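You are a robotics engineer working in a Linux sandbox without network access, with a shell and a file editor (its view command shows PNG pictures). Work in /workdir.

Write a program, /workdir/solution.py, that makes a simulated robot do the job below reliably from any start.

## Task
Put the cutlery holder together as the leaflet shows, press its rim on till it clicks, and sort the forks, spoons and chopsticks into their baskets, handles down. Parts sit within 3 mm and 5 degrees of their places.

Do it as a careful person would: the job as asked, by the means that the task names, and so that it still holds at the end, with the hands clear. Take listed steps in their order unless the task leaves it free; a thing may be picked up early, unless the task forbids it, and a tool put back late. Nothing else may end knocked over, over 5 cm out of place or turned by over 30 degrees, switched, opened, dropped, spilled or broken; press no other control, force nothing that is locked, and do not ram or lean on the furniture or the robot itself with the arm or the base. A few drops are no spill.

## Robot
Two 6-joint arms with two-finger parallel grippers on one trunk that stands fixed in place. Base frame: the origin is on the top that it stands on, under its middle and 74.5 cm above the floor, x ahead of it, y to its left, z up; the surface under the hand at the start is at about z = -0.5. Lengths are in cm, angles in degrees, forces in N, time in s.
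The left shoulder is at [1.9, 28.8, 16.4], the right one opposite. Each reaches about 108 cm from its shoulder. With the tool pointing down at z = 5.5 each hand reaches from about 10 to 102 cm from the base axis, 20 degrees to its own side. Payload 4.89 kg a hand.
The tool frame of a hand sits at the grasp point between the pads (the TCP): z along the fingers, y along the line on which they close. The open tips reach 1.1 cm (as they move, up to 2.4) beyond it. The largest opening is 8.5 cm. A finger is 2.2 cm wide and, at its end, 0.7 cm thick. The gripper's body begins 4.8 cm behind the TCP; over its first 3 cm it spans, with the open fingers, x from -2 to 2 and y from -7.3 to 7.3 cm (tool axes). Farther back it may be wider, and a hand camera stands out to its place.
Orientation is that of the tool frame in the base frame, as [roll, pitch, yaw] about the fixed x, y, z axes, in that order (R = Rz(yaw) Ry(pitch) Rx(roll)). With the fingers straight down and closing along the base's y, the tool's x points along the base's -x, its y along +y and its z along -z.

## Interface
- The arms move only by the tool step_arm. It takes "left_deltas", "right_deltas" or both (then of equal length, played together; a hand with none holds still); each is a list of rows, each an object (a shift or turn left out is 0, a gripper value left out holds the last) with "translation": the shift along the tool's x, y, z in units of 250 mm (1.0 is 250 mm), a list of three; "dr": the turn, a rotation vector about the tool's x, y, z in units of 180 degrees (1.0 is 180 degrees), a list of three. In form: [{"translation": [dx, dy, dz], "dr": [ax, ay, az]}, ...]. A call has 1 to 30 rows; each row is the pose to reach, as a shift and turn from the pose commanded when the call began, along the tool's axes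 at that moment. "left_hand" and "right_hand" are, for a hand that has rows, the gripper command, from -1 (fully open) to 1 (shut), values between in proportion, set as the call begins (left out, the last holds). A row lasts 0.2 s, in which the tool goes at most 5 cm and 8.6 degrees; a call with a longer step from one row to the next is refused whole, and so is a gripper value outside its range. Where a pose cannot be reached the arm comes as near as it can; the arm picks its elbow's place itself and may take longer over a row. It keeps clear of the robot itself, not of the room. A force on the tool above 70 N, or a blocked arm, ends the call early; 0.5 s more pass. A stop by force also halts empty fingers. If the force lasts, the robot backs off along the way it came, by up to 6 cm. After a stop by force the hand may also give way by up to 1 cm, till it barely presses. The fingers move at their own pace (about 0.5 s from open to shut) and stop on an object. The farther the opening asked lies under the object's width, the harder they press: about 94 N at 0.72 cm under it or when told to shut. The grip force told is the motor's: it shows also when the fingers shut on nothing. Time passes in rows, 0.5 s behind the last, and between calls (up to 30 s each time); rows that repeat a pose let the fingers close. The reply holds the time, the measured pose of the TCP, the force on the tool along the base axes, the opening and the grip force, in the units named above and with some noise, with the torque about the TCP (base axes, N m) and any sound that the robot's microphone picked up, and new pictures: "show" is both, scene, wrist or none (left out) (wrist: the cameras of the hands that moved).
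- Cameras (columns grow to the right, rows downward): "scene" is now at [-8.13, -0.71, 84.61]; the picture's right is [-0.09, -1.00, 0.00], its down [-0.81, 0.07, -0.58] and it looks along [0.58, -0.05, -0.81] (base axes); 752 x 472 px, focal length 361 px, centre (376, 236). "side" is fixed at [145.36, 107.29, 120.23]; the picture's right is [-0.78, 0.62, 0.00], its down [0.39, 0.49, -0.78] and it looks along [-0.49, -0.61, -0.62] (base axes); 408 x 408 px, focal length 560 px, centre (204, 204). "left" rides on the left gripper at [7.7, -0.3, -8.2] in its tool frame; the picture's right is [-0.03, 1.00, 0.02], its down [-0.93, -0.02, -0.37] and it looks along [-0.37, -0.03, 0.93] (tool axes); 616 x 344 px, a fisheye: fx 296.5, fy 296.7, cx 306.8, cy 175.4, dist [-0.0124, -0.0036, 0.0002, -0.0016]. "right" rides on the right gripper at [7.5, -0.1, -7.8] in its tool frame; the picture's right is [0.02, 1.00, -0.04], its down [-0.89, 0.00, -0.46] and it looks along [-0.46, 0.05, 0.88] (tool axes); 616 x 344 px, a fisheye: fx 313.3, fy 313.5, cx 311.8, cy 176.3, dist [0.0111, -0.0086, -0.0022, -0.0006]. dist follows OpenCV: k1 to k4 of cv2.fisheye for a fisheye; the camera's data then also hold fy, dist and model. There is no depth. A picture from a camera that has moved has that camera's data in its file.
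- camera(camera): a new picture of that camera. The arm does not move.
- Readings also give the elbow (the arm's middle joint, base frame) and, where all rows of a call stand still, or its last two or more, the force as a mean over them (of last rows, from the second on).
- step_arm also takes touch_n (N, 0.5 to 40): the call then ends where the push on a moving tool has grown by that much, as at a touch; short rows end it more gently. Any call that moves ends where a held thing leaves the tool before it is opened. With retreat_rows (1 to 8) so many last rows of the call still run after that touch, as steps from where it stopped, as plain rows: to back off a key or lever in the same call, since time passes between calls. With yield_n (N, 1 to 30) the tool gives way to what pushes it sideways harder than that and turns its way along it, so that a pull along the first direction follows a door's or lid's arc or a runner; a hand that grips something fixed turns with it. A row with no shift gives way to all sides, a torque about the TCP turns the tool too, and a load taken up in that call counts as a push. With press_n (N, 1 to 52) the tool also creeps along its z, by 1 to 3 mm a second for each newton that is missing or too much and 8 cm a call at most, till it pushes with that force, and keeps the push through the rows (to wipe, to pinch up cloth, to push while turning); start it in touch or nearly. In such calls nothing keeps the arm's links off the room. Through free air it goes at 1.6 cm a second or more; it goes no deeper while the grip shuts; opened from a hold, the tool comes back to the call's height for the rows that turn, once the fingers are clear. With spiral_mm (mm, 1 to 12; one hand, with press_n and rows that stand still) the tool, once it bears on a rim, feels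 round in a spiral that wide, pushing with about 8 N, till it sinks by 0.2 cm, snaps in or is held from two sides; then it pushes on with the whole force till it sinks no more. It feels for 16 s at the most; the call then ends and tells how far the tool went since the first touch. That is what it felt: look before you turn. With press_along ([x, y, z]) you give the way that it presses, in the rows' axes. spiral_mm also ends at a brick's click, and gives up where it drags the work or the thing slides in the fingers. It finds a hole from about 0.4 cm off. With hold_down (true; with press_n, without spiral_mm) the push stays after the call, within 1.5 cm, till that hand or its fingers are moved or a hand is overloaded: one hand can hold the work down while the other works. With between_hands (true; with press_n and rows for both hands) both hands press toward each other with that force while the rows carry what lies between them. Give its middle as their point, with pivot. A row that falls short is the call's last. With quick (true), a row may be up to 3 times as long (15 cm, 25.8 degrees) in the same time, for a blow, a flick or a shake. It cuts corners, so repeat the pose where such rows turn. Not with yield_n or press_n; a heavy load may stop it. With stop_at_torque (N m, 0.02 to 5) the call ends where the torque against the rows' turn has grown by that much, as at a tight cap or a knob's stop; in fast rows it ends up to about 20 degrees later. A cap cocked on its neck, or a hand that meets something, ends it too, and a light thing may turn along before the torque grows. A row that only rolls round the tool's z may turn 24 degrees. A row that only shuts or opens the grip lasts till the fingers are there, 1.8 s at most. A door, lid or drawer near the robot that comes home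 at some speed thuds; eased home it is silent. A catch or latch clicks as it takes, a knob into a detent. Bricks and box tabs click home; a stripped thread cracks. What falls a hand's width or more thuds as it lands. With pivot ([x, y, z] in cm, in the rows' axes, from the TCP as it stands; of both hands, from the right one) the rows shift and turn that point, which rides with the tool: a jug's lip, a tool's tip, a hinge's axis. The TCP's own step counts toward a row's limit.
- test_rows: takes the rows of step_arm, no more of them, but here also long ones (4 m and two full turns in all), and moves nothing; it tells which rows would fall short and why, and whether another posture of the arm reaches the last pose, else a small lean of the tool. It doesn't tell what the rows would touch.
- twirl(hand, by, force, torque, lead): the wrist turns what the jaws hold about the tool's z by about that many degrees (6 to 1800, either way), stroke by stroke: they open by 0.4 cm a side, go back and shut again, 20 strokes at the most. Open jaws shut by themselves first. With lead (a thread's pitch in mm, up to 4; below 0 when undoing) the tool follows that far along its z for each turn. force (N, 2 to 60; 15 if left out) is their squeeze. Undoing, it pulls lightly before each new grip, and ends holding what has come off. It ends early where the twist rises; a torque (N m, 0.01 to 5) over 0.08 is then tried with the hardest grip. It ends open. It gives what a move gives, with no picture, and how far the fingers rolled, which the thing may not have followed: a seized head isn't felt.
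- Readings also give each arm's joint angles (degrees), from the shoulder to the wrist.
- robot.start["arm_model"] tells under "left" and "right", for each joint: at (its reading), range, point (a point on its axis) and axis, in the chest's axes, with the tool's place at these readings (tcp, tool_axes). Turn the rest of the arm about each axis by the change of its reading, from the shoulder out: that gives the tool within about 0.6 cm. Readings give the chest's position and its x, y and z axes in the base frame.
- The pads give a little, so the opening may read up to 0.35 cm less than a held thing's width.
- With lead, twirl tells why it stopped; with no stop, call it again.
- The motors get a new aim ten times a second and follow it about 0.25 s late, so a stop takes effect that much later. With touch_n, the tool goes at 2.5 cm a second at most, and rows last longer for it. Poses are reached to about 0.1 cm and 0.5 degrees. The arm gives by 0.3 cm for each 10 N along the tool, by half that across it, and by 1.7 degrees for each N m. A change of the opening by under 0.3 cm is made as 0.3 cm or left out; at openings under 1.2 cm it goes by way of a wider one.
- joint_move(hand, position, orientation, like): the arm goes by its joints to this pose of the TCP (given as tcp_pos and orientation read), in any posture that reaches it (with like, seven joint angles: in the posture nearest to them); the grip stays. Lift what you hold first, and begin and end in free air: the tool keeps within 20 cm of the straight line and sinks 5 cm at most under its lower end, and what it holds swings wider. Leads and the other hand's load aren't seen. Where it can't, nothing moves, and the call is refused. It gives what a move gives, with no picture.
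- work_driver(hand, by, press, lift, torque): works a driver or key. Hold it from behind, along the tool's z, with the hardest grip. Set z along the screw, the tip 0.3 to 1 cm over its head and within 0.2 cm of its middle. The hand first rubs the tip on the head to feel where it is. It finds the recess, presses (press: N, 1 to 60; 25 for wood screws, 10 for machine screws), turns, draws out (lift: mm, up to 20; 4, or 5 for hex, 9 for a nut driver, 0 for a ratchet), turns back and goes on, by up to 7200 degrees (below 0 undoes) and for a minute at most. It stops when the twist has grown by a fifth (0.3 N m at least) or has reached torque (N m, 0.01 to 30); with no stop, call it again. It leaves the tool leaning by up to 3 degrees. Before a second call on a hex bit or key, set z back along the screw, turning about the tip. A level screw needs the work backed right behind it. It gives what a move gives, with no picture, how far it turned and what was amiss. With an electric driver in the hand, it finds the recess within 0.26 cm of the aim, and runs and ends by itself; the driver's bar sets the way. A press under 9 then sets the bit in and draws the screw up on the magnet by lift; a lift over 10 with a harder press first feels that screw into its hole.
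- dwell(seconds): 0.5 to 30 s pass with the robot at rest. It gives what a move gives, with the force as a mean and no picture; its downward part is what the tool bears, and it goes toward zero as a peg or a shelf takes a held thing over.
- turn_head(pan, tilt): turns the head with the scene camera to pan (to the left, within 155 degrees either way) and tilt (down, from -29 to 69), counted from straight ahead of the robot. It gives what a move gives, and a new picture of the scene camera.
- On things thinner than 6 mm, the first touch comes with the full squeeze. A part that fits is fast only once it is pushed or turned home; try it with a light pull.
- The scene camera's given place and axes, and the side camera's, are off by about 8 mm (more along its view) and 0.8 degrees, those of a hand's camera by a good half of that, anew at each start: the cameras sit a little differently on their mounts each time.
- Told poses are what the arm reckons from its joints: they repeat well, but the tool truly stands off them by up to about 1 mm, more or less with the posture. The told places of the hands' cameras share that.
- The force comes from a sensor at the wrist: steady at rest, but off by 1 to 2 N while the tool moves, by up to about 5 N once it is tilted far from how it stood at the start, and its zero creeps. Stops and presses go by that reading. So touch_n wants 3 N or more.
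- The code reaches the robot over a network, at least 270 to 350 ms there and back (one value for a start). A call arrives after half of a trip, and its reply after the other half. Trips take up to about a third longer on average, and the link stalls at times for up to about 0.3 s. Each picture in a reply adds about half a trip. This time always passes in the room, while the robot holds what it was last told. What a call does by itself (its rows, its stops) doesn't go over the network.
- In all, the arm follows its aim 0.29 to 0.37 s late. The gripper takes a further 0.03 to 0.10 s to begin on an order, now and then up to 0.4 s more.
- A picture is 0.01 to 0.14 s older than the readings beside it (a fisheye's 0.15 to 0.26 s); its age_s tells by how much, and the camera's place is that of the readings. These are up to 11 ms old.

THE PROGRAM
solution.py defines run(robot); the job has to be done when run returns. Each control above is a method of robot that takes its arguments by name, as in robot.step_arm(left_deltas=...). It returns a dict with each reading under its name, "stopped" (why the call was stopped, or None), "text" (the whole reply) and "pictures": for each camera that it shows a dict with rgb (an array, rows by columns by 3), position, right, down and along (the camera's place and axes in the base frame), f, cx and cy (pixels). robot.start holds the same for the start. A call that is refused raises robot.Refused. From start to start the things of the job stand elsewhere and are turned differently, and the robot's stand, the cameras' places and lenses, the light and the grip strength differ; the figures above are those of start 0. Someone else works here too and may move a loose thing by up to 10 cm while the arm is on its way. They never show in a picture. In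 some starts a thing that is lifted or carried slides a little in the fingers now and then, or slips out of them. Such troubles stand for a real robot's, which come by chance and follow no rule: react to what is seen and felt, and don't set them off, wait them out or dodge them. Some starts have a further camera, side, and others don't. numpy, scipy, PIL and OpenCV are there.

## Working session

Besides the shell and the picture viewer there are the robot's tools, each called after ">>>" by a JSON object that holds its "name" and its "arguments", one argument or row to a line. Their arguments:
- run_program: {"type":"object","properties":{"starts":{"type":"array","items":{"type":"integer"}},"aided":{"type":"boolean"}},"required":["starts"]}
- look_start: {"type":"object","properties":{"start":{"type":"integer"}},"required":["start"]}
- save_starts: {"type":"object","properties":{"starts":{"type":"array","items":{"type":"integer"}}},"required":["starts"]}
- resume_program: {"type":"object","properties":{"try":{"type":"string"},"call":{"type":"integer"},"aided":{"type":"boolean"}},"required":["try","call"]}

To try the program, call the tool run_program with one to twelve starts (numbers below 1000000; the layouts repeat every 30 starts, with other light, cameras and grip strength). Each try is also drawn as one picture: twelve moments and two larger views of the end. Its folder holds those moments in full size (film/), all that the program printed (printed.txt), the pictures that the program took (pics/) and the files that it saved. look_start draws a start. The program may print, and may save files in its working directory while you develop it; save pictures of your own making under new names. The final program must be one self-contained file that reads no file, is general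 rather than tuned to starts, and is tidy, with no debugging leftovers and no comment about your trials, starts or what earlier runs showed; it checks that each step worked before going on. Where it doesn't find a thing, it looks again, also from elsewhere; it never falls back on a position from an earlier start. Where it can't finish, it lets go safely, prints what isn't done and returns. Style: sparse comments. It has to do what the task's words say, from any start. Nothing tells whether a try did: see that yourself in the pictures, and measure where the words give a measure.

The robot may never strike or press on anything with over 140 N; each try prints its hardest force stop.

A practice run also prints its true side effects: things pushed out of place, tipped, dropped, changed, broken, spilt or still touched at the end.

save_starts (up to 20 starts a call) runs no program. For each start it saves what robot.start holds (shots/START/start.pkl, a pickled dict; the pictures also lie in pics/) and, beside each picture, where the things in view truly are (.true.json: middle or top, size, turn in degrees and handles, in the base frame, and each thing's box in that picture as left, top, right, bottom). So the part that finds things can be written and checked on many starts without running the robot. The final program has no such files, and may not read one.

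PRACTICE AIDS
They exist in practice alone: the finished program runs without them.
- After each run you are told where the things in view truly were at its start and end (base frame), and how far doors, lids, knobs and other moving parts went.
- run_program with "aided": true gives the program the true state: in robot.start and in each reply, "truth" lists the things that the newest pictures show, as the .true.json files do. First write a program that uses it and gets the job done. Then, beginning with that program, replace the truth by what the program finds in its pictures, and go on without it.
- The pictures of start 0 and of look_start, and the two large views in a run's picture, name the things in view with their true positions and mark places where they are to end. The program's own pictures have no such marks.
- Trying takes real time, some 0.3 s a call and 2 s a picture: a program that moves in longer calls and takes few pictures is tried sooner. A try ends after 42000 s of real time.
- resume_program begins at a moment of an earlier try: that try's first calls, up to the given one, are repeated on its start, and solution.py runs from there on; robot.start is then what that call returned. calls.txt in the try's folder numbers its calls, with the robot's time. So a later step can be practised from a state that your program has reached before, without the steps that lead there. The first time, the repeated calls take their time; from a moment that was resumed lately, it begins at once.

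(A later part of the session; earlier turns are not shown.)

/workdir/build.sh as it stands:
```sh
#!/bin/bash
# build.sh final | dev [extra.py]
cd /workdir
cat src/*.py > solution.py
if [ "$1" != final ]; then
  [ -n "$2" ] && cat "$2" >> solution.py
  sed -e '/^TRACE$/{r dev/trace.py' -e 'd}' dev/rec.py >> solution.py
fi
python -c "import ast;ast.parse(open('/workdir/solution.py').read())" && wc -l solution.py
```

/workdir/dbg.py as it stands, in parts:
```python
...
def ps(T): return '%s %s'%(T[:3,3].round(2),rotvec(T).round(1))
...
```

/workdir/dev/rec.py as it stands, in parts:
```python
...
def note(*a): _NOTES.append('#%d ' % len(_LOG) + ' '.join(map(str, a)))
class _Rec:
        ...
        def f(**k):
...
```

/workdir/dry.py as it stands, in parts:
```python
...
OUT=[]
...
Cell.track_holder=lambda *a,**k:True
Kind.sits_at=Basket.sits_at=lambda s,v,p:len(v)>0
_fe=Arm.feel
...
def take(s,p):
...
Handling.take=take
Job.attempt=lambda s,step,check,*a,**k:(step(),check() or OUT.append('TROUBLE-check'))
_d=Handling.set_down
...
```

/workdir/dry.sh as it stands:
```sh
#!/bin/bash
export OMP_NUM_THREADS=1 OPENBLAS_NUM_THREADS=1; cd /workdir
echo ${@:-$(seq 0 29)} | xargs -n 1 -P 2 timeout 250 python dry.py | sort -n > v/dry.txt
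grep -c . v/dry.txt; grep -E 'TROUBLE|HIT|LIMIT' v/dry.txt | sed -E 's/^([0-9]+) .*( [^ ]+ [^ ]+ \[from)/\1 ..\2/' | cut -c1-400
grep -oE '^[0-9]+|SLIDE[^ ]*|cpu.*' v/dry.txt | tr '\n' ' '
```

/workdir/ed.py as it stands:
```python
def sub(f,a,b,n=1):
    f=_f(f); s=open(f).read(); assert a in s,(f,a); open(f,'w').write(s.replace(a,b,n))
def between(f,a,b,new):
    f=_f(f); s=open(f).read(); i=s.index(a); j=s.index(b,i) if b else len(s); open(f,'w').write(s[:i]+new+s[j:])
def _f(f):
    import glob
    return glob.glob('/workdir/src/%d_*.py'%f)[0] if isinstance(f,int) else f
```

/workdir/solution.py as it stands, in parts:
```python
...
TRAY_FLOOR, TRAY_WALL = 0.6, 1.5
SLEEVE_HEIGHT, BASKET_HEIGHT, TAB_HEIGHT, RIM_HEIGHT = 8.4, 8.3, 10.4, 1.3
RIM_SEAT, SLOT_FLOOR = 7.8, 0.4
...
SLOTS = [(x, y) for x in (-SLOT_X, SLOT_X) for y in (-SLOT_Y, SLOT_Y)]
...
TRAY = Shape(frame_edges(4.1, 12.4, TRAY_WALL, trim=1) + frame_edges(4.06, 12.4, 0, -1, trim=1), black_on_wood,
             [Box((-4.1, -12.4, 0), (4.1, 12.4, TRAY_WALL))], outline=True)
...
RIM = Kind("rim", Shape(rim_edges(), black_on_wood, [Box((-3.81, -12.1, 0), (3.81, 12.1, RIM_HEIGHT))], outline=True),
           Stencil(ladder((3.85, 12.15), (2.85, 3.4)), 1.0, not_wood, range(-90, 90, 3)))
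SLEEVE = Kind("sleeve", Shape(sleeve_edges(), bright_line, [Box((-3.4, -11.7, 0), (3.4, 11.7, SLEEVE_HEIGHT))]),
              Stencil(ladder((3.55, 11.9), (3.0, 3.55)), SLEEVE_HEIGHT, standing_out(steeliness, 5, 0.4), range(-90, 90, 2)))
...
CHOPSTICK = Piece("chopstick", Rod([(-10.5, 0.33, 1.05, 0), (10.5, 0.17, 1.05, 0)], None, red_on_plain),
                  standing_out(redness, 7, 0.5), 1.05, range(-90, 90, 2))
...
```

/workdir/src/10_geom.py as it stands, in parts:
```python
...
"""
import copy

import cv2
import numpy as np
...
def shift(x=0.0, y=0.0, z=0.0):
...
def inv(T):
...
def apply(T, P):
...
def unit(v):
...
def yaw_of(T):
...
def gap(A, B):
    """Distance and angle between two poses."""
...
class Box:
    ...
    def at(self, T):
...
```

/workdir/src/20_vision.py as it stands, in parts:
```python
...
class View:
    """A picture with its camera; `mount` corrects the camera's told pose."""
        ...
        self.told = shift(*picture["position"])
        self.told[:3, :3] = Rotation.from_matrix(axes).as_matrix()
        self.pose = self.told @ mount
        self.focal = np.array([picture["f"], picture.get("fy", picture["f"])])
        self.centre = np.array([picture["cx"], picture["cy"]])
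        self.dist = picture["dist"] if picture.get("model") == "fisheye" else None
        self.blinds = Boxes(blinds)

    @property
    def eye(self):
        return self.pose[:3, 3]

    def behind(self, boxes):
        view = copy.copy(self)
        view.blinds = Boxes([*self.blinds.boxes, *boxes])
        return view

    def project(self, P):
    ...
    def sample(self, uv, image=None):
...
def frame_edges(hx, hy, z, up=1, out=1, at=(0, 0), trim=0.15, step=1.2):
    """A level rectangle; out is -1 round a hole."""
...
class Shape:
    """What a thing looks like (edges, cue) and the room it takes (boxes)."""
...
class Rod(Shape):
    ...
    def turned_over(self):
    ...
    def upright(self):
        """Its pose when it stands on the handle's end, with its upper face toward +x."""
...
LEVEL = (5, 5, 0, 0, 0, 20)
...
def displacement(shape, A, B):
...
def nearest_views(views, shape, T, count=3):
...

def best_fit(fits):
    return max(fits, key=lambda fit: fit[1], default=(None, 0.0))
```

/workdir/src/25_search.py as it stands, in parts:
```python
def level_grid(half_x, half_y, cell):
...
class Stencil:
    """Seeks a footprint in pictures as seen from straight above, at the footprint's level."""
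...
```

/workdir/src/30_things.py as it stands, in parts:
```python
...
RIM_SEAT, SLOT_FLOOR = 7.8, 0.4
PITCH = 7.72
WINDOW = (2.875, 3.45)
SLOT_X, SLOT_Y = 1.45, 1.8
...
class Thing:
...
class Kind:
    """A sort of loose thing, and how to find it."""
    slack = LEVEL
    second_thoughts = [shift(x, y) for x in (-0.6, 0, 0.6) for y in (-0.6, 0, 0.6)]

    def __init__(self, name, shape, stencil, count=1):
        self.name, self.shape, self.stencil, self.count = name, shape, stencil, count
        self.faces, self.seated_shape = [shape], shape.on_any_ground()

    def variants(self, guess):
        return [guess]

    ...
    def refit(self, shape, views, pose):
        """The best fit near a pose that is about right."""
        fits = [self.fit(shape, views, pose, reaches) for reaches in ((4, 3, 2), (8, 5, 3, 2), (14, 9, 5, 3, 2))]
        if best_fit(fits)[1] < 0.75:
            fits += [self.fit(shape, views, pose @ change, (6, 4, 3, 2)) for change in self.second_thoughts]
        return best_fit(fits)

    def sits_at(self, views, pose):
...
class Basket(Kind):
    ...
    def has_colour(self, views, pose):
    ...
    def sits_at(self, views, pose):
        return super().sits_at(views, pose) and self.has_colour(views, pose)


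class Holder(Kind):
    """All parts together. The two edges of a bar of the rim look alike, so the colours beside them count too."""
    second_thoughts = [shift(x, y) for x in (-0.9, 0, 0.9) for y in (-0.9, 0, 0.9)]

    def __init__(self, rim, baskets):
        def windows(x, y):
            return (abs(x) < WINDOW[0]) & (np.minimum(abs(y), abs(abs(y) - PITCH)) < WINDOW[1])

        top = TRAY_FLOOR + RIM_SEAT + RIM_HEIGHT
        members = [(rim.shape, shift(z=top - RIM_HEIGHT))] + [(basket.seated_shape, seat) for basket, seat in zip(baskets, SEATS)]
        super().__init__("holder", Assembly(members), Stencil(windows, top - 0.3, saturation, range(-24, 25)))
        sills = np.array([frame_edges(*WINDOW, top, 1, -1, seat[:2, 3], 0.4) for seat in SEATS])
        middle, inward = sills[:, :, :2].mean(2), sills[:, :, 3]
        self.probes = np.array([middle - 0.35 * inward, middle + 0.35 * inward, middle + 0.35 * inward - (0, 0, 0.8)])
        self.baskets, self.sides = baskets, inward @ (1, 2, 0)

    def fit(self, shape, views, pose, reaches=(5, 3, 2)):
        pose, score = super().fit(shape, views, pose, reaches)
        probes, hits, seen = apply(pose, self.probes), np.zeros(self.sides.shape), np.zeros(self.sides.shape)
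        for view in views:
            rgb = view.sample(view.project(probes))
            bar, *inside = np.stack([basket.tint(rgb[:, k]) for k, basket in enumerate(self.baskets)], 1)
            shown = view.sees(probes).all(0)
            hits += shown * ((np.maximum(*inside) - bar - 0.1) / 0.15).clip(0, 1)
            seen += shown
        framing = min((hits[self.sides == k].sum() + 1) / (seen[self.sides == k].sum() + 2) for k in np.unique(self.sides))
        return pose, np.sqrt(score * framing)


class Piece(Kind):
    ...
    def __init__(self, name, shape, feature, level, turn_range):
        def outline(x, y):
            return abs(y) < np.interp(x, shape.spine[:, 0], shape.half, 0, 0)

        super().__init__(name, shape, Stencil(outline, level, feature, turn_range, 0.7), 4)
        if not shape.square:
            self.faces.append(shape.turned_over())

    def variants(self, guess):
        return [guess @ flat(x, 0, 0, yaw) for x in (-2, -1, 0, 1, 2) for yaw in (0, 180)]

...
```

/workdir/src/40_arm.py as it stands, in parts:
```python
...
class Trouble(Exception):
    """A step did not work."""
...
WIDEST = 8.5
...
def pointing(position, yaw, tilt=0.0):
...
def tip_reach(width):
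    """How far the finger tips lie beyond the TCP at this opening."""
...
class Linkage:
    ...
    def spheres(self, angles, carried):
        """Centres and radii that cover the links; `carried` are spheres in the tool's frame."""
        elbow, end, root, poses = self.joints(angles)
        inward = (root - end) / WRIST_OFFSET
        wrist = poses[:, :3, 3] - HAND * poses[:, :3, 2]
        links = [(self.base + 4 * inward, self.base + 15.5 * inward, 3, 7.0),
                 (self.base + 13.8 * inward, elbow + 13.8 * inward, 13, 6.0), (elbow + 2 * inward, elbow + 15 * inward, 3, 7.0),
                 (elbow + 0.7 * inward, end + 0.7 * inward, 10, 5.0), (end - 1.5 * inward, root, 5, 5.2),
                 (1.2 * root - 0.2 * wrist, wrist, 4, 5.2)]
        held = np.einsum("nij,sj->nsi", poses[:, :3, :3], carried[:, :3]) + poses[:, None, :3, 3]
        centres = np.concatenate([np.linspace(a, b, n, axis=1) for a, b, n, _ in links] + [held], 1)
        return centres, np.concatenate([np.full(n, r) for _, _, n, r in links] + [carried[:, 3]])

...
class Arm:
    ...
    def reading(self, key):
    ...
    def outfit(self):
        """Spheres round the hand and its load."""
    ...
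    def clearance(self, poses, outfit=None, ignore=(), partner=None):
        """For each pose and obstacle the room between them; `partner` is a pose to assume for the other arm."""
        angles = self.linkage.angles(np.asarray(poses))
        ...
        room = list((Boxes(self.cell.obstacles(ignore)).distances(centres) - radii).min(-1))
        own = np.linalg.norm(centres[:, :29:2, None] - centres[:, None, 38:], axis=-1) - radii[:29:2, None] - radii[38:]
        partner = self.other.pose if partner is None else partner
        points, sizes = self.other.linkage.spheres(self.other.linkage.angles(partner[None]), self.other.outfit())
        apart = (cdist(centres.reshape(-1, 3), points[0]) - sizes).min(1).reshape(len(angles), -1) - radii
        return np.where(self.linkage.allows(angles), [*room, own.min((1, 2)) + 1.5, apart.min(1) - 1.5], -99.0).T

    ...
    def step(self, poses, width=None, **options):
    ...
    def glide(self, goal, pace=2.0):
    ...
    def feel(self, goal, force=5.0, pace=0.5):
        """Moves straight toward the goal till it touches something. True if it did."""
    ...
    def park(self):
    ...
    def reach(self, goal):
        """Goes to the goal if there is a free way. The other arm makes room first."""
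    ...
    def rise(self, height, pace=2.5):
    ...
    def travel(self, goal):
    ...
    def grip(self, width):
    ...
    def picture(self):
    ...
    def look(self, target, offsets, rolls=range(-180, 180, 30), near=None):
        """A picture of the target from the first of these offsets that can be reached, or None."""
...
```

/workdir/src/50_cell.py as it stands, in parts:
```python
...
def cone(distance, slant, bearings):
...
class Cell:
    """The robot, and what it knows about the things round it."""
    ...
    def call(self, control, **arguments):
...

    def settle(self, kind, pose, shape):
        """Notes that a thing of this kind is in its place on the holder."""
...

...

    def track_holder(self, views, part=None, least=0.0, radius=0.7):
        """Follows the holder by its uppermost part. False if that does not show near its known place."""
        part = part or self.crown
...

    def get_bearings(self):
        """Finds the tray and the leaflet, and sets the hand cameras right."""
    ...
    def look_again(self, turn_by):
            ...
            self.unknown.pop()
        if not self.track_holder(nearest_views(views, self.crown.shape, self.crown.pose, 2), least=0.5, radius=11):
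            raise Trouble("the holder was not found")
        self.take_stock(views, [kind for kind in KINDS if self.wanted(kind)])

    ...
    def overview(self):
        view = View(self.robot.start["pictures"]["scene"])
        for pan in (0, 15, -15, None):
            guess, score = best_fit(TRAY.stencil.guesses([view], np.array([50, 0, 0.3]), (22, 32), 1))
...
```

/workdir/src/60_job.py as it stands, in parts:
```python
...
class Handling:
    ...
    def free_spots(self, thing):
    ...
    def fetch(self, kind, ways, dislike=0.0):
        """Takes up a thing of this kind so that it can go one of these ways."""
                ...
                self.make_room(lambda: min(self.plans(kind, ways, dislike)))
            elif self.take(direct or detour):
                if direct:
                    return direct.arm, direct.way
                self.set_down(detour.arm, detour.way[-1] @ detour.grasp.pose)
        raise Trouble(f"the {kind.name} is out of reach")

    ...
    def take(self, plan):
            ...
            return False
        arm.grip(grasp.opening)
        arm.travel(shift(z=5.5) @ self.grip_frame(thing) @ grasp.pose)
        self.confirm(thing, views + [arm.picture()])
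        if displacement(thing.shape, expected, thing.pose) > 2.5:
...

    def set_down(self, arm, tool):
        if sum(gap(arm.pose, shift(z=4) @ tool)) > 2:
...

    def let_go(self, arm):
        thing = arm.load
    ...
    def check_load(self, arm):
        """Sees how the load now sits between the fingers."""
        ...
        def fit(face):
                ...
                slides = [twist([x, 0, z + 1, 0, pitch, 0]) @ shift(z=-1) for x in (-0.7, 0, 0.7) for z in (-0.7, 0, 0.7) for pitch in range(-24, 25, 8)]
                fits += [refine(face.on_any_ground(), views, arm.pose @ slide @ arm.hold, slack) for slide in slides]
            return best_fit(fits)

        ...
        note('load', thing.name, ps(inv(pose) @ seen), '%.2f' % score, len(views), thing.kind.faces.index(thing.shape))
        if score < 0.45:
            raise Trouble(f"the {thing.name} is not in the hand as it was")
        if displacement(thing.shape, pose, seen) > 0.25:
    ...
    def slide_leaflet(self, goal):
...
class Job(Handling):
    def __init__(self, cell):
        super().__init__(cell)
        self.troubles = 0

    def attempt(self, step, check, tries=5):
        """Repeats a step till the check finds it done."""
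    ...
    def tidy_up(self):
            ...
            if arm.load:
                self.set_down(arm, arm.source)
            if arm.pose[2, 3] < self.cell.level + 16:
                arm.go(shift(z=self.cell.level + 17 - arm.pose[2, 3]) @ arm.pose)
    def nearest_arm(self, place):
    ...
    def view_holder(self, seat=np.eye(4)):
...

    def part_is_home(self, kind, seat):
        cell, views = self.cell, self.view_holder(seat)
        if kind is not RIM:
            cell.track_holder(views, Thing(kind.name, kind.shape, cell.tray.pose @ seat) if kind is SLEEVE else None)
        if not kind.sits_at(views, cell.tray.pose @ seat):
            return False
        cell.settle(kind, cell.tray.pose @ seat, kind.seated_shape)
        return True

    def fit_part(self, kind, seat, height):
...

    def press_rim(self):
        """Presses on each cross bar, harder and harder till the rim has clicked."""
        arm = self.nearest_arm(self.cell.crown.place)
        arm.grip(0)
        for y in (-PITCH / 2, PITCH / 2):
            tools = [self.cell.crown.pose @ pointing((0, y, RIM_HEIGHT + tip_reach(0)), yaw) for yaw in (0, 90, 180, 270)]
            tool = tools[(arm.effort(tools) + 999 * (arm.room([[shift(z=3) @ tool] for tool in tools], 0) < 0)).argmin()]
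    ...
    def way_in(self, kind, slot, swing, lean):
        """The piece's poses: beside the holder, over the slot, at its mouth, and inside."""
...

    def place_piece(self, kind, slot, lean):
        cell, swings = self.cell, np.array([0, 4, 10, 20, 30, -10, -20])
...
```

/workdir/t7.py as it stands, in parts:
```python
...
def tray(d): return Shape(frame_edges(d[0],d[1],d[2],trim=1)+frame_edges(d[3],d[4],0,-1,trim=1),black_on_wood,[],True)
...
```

```bash
cd /workdir && python - <<'E'
from ed import *
sub(10,"import copy\n","import copy\nfrom functools import partial\n")
between(20,"def best_fit(fits):",None,'''def best_fit(fits, head_start=0.0):
    """The pose and score of the best fit; the first one may be given a head start."""
    first, *others = list(fits) or [(None, 0.0)]
    return max([first, *others], key=lambda fit: fit[1] + head_start * (fit is first))
''')
# ---- things
sub(30,"    slack = LEVEL\n    second_thoughts","    slack, head_start = LEVEL, 0.0\n    second_thoughts")
sub(30,'''for change in self.second_thoughts]
        return best_fit(fits)''','''for change in self.second_thoughts]
        return best_fit(fits, self.head_start)''')
sub(30,"    second_thoughts = [shift(x, y) for x in (-0.9","    head_start = 0.06\n    second_thoughts = [shift(x, y) for x in (-0.9")
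sub(30,'''        return super().sits_at(views, pose) and self.has_colour(views, pose)
''','''        return super().sits_at(views, pose) and self.has_colour(views, pose)

    def is_filled(self, view, pose, slot):
        """Whether something that is not of the basket's colour rises from this slot."""
        image, channels = cv2.GaussianBlur(view.rgb, (0, 0), 0.7), [self.channel, int(self.channel == 0)]
        top, mouth = (view.sample(view.project(apply(pose @ shift(z=BASKET_HEIGHT), points)), image)[..., channels].T
                      for points in (level_grid(2.5, 3, 0.5), level_grid(0.5, 0.8, 0.1) + (*slot, 0.7)))
        foreign = mouth[1] - mouth[0] * np.median(top[1] / (top[0] + 1))
        note('filled', '%.2f' % (np.percentile(foreign, 90) / np.percentile(top[0], 75)))
        return np.percentile(foreign, 90) > 0.05 * np.percentile(top[0], 75)
''')
sub(30,'''        if not shape.square:
            self.faces.append(shape.turned_over())
''','''        if not shape.square:
            self.faces.append(shape.turned_over())
        x, y = (0.3, 0.3) if shape.square else (0.5, 1.2)
        self.seated_shape = Shape([], None, [Box((-x, -y, 0), (x, y, SLOT_FLOOR + np.ptp(shape.spine[:, 0])))])
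''')
# ---- arm
sub(40,"(elbow + 0.7 * inward, end + 0.7 * inward, 10, 5.0)","(elbow, end, 10, 7.0)")
sub(40,'''        own = np.linalg.norm(centres[:, :29:2, None] - centres[:, None, 38:], axis=-1) - radii[:29:2, None] - radii[38:]
''','''        own = np.linalg.norm(centres[:, :29:2, None] - centres[:, None, 38:], axis=-1) - radii[38:] - 4.5
''')
sub(40,"own.min((1, 2)) + 1.5,","own.min((1, 2)),")
# ---- cell
between(50,"    def settle(","    @property\n    def screens",'''    def forget(self, kind, pose):
        self.things = [thing for thing in self.things if thing.kind is not kind or gap(thing.pose, pose)[0] > 2.5]

    def settle(self, kind, pose):
        """Notes that a thing of this kind is in its place on the holder."""
        self.forget(kind, pose)
        self.things.append(Thing(kind.name, kind.seated_shape, pose, kind, placed=True))
        if kind in (SLEEVE, HOLDER):
            self.crown = self.things[-1]
        if kind is RIM:
            self.settle(HOLDER, self.tray.pose)

''')
sub(50,"least=0.0, radius=0.7):","least=0.0):")
between(50,'        """Follows the holder by',"    def get_bearings",'''        """Follows the holder by this part, or else seeks its uppermost one. False if it does not show."""
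        part, seek = part or self.crown, part is None
        pieces = [(thing.shape, thing.pose) for thing in self.things if thing.placed and thing.kind in PIECES]
        pieces += [(arm.load.shape, arm.pose @ arm.hold) for arm in self.arms if arm.load]
        views = [view.behind([box.at(pose) for shape, pose in pieces for box in shape.boxes]) for view in views]
        fits = [part.kind.refit(part.shape, views, part.pose)]
        if seek and fits[0][1] < 0.6:
            guesses = part.kind.stencil.guesses(views, part.place, (12, 12), 6)
            fits += [part.kind.refit(part.shape, views, guess) for guess, _ in guesses]
        pose, score = best_fit(fits, 0.1)
        moved = displacement(TRAY.shape, part.pose, pose)
        note('holder', ps(inv(part.pose) @ pose), '%.2f' % score)
        if score < (0.48 if moved < 0.4 else 0.6):
            return False
        if moved > least:
            motion = pose @ inv(part.pose)
            for thing in self.things:
                if thing.placed:
                    thing.pose = motion @ thing.pose
        return True

''')
sub(50,'''        if not self.track_holder(nearest_views(views, self.crown.shape, self.crown.pose, 2), least=0.5, radius=11):
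            raise Trouble("the holder was not found")
''','''        self.track_holder(nearest_views(views, TRAY.shape, shift(z=10) @ self.tray.pose, 2), least=0.5)
''')
sub(50,'''        view = View(self.robot.start["pictures"]["scene"])
''','''        for arm in self.arms if self.tray else ():
            arm.park()
        view = View(self.call("camera", camera="scene")["pictures"]["scene"])
''')
# ---- job
sub(60,'''            elif self.take(direct or detour):
                if direct:
                    return direct.arm, direct.way
                self.set_down(detour.arm, detour.way[-1] @ detour.grasp.pose)
''','''            elif self.take(direct or detour):
                if direct:
                    return direct.arm, direct.way
                self.set_down(detour.arm, [detour.way[-1] @ detour.grasp.pose])
''')
sub(60,'''        arm.grip(grasp.opening)
        arm.rise(7)
''','''        grasp.cost += 1.5
        arm.grip(grasp.opening)
        arm.rise(7)
''')
between(60,"    def set_down(","    def let_go",'''    def set_down(self, arm, tools):
        """Sets the load down at the first of these poses of the tool that can be reached."""
        for tool in tools:
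            if sum(gap(arm.pose, shift(z=4) @ tool)) < 2 or arm.reach(shift(z=4) @ tool):
                arm.feel(tool, 4, 0.25)
                return self.let_go(arm)
        raise Trouble(f"there is no place to set the {arm.load.name} down")

''')
sub(60,'''for slide in slides]
            return best_fit(fits)''','''for slide in slides]
            return best_fit(fits, 0.06)''')
sub(60,"        if score < 0.45:\n","        if score < 0.4:\n")
sub(60,'''                self.set_down(arm, arm.source)
''','''                self.set_down(arm, [arm.source] + [way[-1] @ inv(arm.hold) for way in self.free_spots(arm.load)])
''')
between(60,"    def part_is_home","    def press_rim",'''    def part_is_home(self, kind, seat):
        cell, views = self.cell, self.view_holder(seat)
        top = {SLEEVE: Thing(kind.name, SLEEVE.shape, cell.tray.pose @ seat, SLEEVE), RIM: Thing(kind.name, HOLDER.shape, cell.tray.pose, HOLDER)}
        if not cell.track_holder(views, top.get(kind)) and kind in top or not kind.sits_at(views, cell.tray.pose @ seat):
            return False
        cell.settle(kind, cell.tray.pose @ seat)
        return True

''')
sub(60,"pointing((0, y, RIM_HEIGHT + tip_reach(0)), yaw)","pointing((0, y, HOLDER_HEIGHT + tip_reach(0)), yaw)")
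sub(60,"self.nearest_arm(self.cell.crown.place)","self.nearest_arm(self.cell.tray.place)")
sub(60,"tools = [self.cell.crown.pose @","tools = [self.cell.tray.pose @")
sub(30,"PITCH = 7.72\n","HOLDER_HEIGHT = TRAY_FLOOR + RIM_SEAT + RIM_HEIGHT\nPITCH = 7.72\n")
sub(30,'''        top = TRAY_FLOOR + RIM_SEAT + RIM_HEIGHT
        members = [(rim.shape, shift(z=top - RIM_HEIGHT))]''','''        members = [(rim.shape, shift(z=TRAY_FLOOR + RIM_SEAT))]''')
sub(30,"Stencil(windows, top - 0.3,","Stencil(windows, HOLDER_HEIGHT - 0.3,")
sub(30,"frame_edges(*WINDOW, top, 1,","frame_edges(*WINDOW, HOLDER_HEIGHT, 1,")
between(60,"    def place_piece(",None,'''    def place_piece(self, kind, seat, slot):
        cell, swings = self.cell, np.array([0, 4, 10, 20, 30, -10, -20])
        lean = 7 if slot[1] > 0 and kind is not CHOPSTICK else 0
        arm, way = self.fetch(kind, [self.way_in(kind, seat @ shift(*slot), swing, lean) for swing in swings], abs(swings) / 4)
        planned = cell.tray.pose
        beside, over, mouth, inside = inv(planned) @ way @ inv(kind.shape.upright())

        def tool(stage):
            return cell.tray.pose @ stage @ arm.load.shape.upright() @ inv(arm.hold)

        arm.travel(tool(beside))
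        for _ in range(2):
            self.check_load(arm)
            arm.glide(tool(beside))
            if not cell.track_holder([arm.picture()], least=0.3) or displacement(TRAY.shape, planned, cell.tray.pose) > 1.5:
                raise Trouble("the holder is not where it was")
            arm.glide(tool(over))
            if not arm.feel(tool(mouth), 4, 0.25):
                arm.feel(tool(inside), 4, 0.25)
            note('in', (arm.pose - tool(inside))[:3, 3], arm.reading('contact_force'), arm.width)
            if gap(arm.pose, tool(inside))[0] < 1.5:
                return self.leave_in_slot(arm)
            arm.glide(tool(over), 1)
            arm.glide(tool(beside))
        raise Trouble(f"the {kind.name} does not go into its slot")

    def leave_in_slot(self, arm):
        """Lets go and draws back level, just over the basket's tab, so that a head resting on the fingers slides off."""
        self.cell.things.remove(arm.load)
        arm.load = None
        arm.grip(arm.width + 0.8)
        hand, back = arm.outfit(), unit(-arm.pose[:2, 2])
        over_tab = (apply(arm.pose, hand[:, :3])[:, 2] - hand[:, 3]).min() - (self.cell.level + TRAY_FLOOR + TAB_HEIGHT)
        if over_tab < 0.7:
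            arm.rise(0.8 - over_tab, 0.5)
        arm.glide(shift(*3 * back) @ arm.pose, 0.5)
        arm.glide(shift(*5 * back, 4) @ arm.pose)

    def piece_is_home(self, kind, basket, seat, slot):
        cell = self.cell
        cell.settle(kind, cell.tray.pose @ seat @ shift(*slot))
        for swing in (0, 30, -30):
            mouth = apply(cell.tray.pose @ seat, (*slot, BASKET_HEIGHT))
            arm = self.nearest_arm(mouth)
            arm.grip(WIDEST)
            view = arm.look(mouth, [offset for far in (27, 32) for slant in (20, 12, 4)
                                    for offset in cone(far, slant, [yaw_of(cell.tray.pose) + swing])])
            if view and cell.track_holder([view], least=0.3):
                if basket.is_filled(view, cell.tray.pose @ seat, slot):
                    note('stands', kind.name, ps(cell.tray.pose), apply(seat, (*slot, 0))[:2])
                    return True
                cell.forget(kind, cell.tray.pose @ seat @ shift(*slot))
                return False
        raise Trouble("the holder is not where it was")

    def steps(self):
        """The leaflet's steps: what each is called, how it is done and how it is checked."""
        parts = [(basket, seat, SLEEVE_HEIGHT + 0.5) for basket, seat in zip(BASKETS, SEATS)]
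        for kind, seat, height in [(SLEEVE, SEATS[1], 1.5), *parts, (RIM, SEATS[1] @ shift(z=RIM_SEAT), 3.1)]:
            yield f"fitting the {kind.name}", partial(self.place_part, kind, seat, height), partial(self.part_is_home, kind, seat)
        yield "pressing the rim on", self.press_rim, self.rim_has_clicked
        for kind, basket, seat in zip(PIECES, BASKETS, SEATS):
            for number, slot in enumerate(SLOTS, 1):
                yield (f"sorting {kind.name} {number}", partial(self.place_piece, kind, seat, slot),
                       partial(self.piece_is_home, kind, basket, seat, slot))

    def begin(self, tries=3):
        try:
            self.cell.get_bearings()
            self.leaflet_home = self.cell.leaflet.pose
        except Trouble as trouble:
            note('RETRY', trouble)
            if tries == 1:
                raise
            self.begin(tries - 1)

    def empty_hands(self):
        try:
            self.tidy_up()
        except Trouble:
            for arm in self.cell.arms:
                if arm.load:
                    arm.feel(shift(z=self.cell.level - arm.pose[2, 3]) @ arm.pose, 4)
                    self.let_go(arm)

    def put_leaflet_back(self):
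        for _ in range(3):
            if self.leaflet_home is None or gap(self.cell.leaflet.pose, self.leaflet_home)[0] < 2:
                return
            self.slide_leaflet(self.leaflet_home)
        raise Trouble("the leaflet is not back in its place")

    def do(self):
        left = list(self.steps())
        try:
            self.begin()
            while left:
                self.attempt(*left[0][1:])
                left.pop(0)
        except Trouble as trouble:
            print(f"Stopped: {trouble}. Not done: {', '.join(name for name, _, _ in left)}.")
        for chore in [self.empty_hands, self.put_leaflet_back, *(arm.park for arm in self.cell.arms)] if self.cell.tray else []:
            try:
                chore()
            except Trouble as trouble:
                print(f"Not tidied up: {trouble}.")
        if not left:
            print("The holder is assembled and the cutlery is sorted.")


def run(robot):
    Job(Cell(robot)).do()
''')
sub(60,"        self.troubles = 0\n","        self.troubles, self.leaflet_home = 0, None\n")
sub('dry.py',"Kind.sits_at=","Basket.is_filled=lambda *a:True\nKind.sits_at=")
sub('dry.py',"Job.attempt=lambda s,step,check,*a,**k:(step(),check() or OUT.append('TROUBLE-check'))","""def att(s,step,check):
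    try: step(),check() or OUT.append('TROUBLE-check')
    except Trouble as e: OUT.append('TROUBLE %s %s'%(e,[f.name for f in traceback.extract_tb(e.__traceback__)][1:])); raise
Job.attempt=att
dbg.print=lambda t:OUT.append('TROUBLE'+t) if 'tidied' in t else 0""")
E
grep -n "crown.shape\|crown.pose\|crown.place" src/*; time ./dry.sh 1 2 4 5; cat v/dry.txt
```

```text
4
1 SLIDE+6 SLIDE-6 cpu 17 2 SLIDE+11 SLIDE-11 cpu 15 4 SLIDE+6 SLIDE-6 cpu 11 5 cpu 12 1 slR0 grR0 blL0 reR-20 riR0 chL-55 chL-55 chR12>chR-55 chR12>chR-55 spL25 spL25 spR-12>spL45 SLIDE+6 spR-55 foL35 foL-55 foR-55 foR0>foL45 SLIDE-6 | 1222s cpu 17
2 slR0 grR-50 blR0 reL0 riR0 chR45 chL-55 chL-55 chR0>chL-55 spL25 spL-35 spR0>spL45 spR0>spL35 foL25 foL25 foR0>foL35 SLIDE+11 foR0>foL45 SLIDE-11 | 1247s cpu 15
4 slR0 grL0 blL20 reR0 riR0 chR45 chL-55 chL-55 chR-25>chR-55 spL-45 spR-55 spR-55 spL-25 foL25 foL-55 foR0>foL45 SLIDE+6 foR-45 SLIDE-6 | 1157s cpu 11
5 slL0 grL0 blR0 reL20 riL0 chR45 chL35 chL-55 chR12>chL45 spL-25 spL-45 spR12>spL35 spR12>spL35 foL-25 foL-55 foR0>foL35 foR0>foL35 | 1180s cpu 12
real	0m31.849s
user	0m51.522s
sys	0m7.297s
```

```bash
cd /workdir && time ./dry.sh; ./build.sh dev
```

```text
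30
19 slR0 HIT-1.1/29.0@park grR0 blR0 reL0 riL0 chR35! chR35! chR25! chR25! spR45! spR-55! spR12>spR45! SLIDE-11 spL25 foL-25 foL25 foR12>foL25 foR12>foL25 SLIDE+11 | 1121s cpu 12
24 slR0 grR0 blL0 reR0 riR0 chR35 chR45 chL-55 chL-55 spR45 spL45 spL-55 spR-55 foL35 foL35 HIT-0.4/37.9@leave_in_slot HIT-0.4/38.3@att foR-55 foR0>foL45 | 1032s cpu 6
0 cpu 10 1 SLIDE+6 SLIDE-6 cpu 16 2 SLIDE+11 SLIDE-11 cpu 14 3 SLIDE-11 SLIDE+11 cpu 17 4 SLIDE+6 SLIDE-6 cpu 11 5 cpu 11 6 SLIDE-11 SLIDE+11 cpu 20 7 SLIDE-16 SLIDE+16 cpu 13 8 SLIDE-11 SLIDE+11 cpu 11 9 SLIDE+11 SLIDE-11 cpu 14 10 SLIDE-6 SLIDE+6 cpu 19 11 cpu 16 12 cpu 10 13 cpu 15 14 SLIDE-11 SLIDE+11 cpu 16 15 SLIDE+6 SLIDE-6 cpu 15 16 SLIDE+11 SLIDE-11 cpu 15 17 SLIDE+11 SLIDE-11 cpu 14 18 SLIDE-6 SLIDE+6 cpu 23 19 SLIDE-11 SLIDE+11 cpu 12 20 SLIDE-6 SLIDE+6 cpu 18 21 SLIDE-11 SLIDE+11 cpu 17 22 cpu 9 23 cpu 11 24 cpu 6 25 cpu 10 26 cpu 18 27 SLIDE-6 SLIDE+6 cpu 16 28 cpu 13 29 SLIDE+11 SLIDE-11 cpu 11 1810 solution.py
real	3m47.139s
user	6m28.317s
sys	0m54.861s
```

```bash
cd /workdir && python - <<'E'
from ed import *
sub(60,"arm.glide(shift(*5 * back, 4) @ arm.pose)","arm.glide(shift(*4 * back, 7) @ arm.pose)")
E
./dry.sh 24 19 3 7; ./build.sh dev
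```

```text
4
19 slR0 HIT-1.1/29.0@park grR0 blR0 reL0 riL0 chR35! chR35! chR25! chR25! spR45! spR-55! spR12>spR45! SLIDE-11 spL25 foL-25 foL25 foR12>foL25 foR12>foL25 SLIDE+11 | 1124s cpu 14
3 SLIDE-11 SLIDE+11 cpu 19 7 SLIDE-16 SLIDE+16 cpu 15 19 SLIDE-11 SLIDE+11 cpu 14 24 cpu 6 1810 solution.py
```

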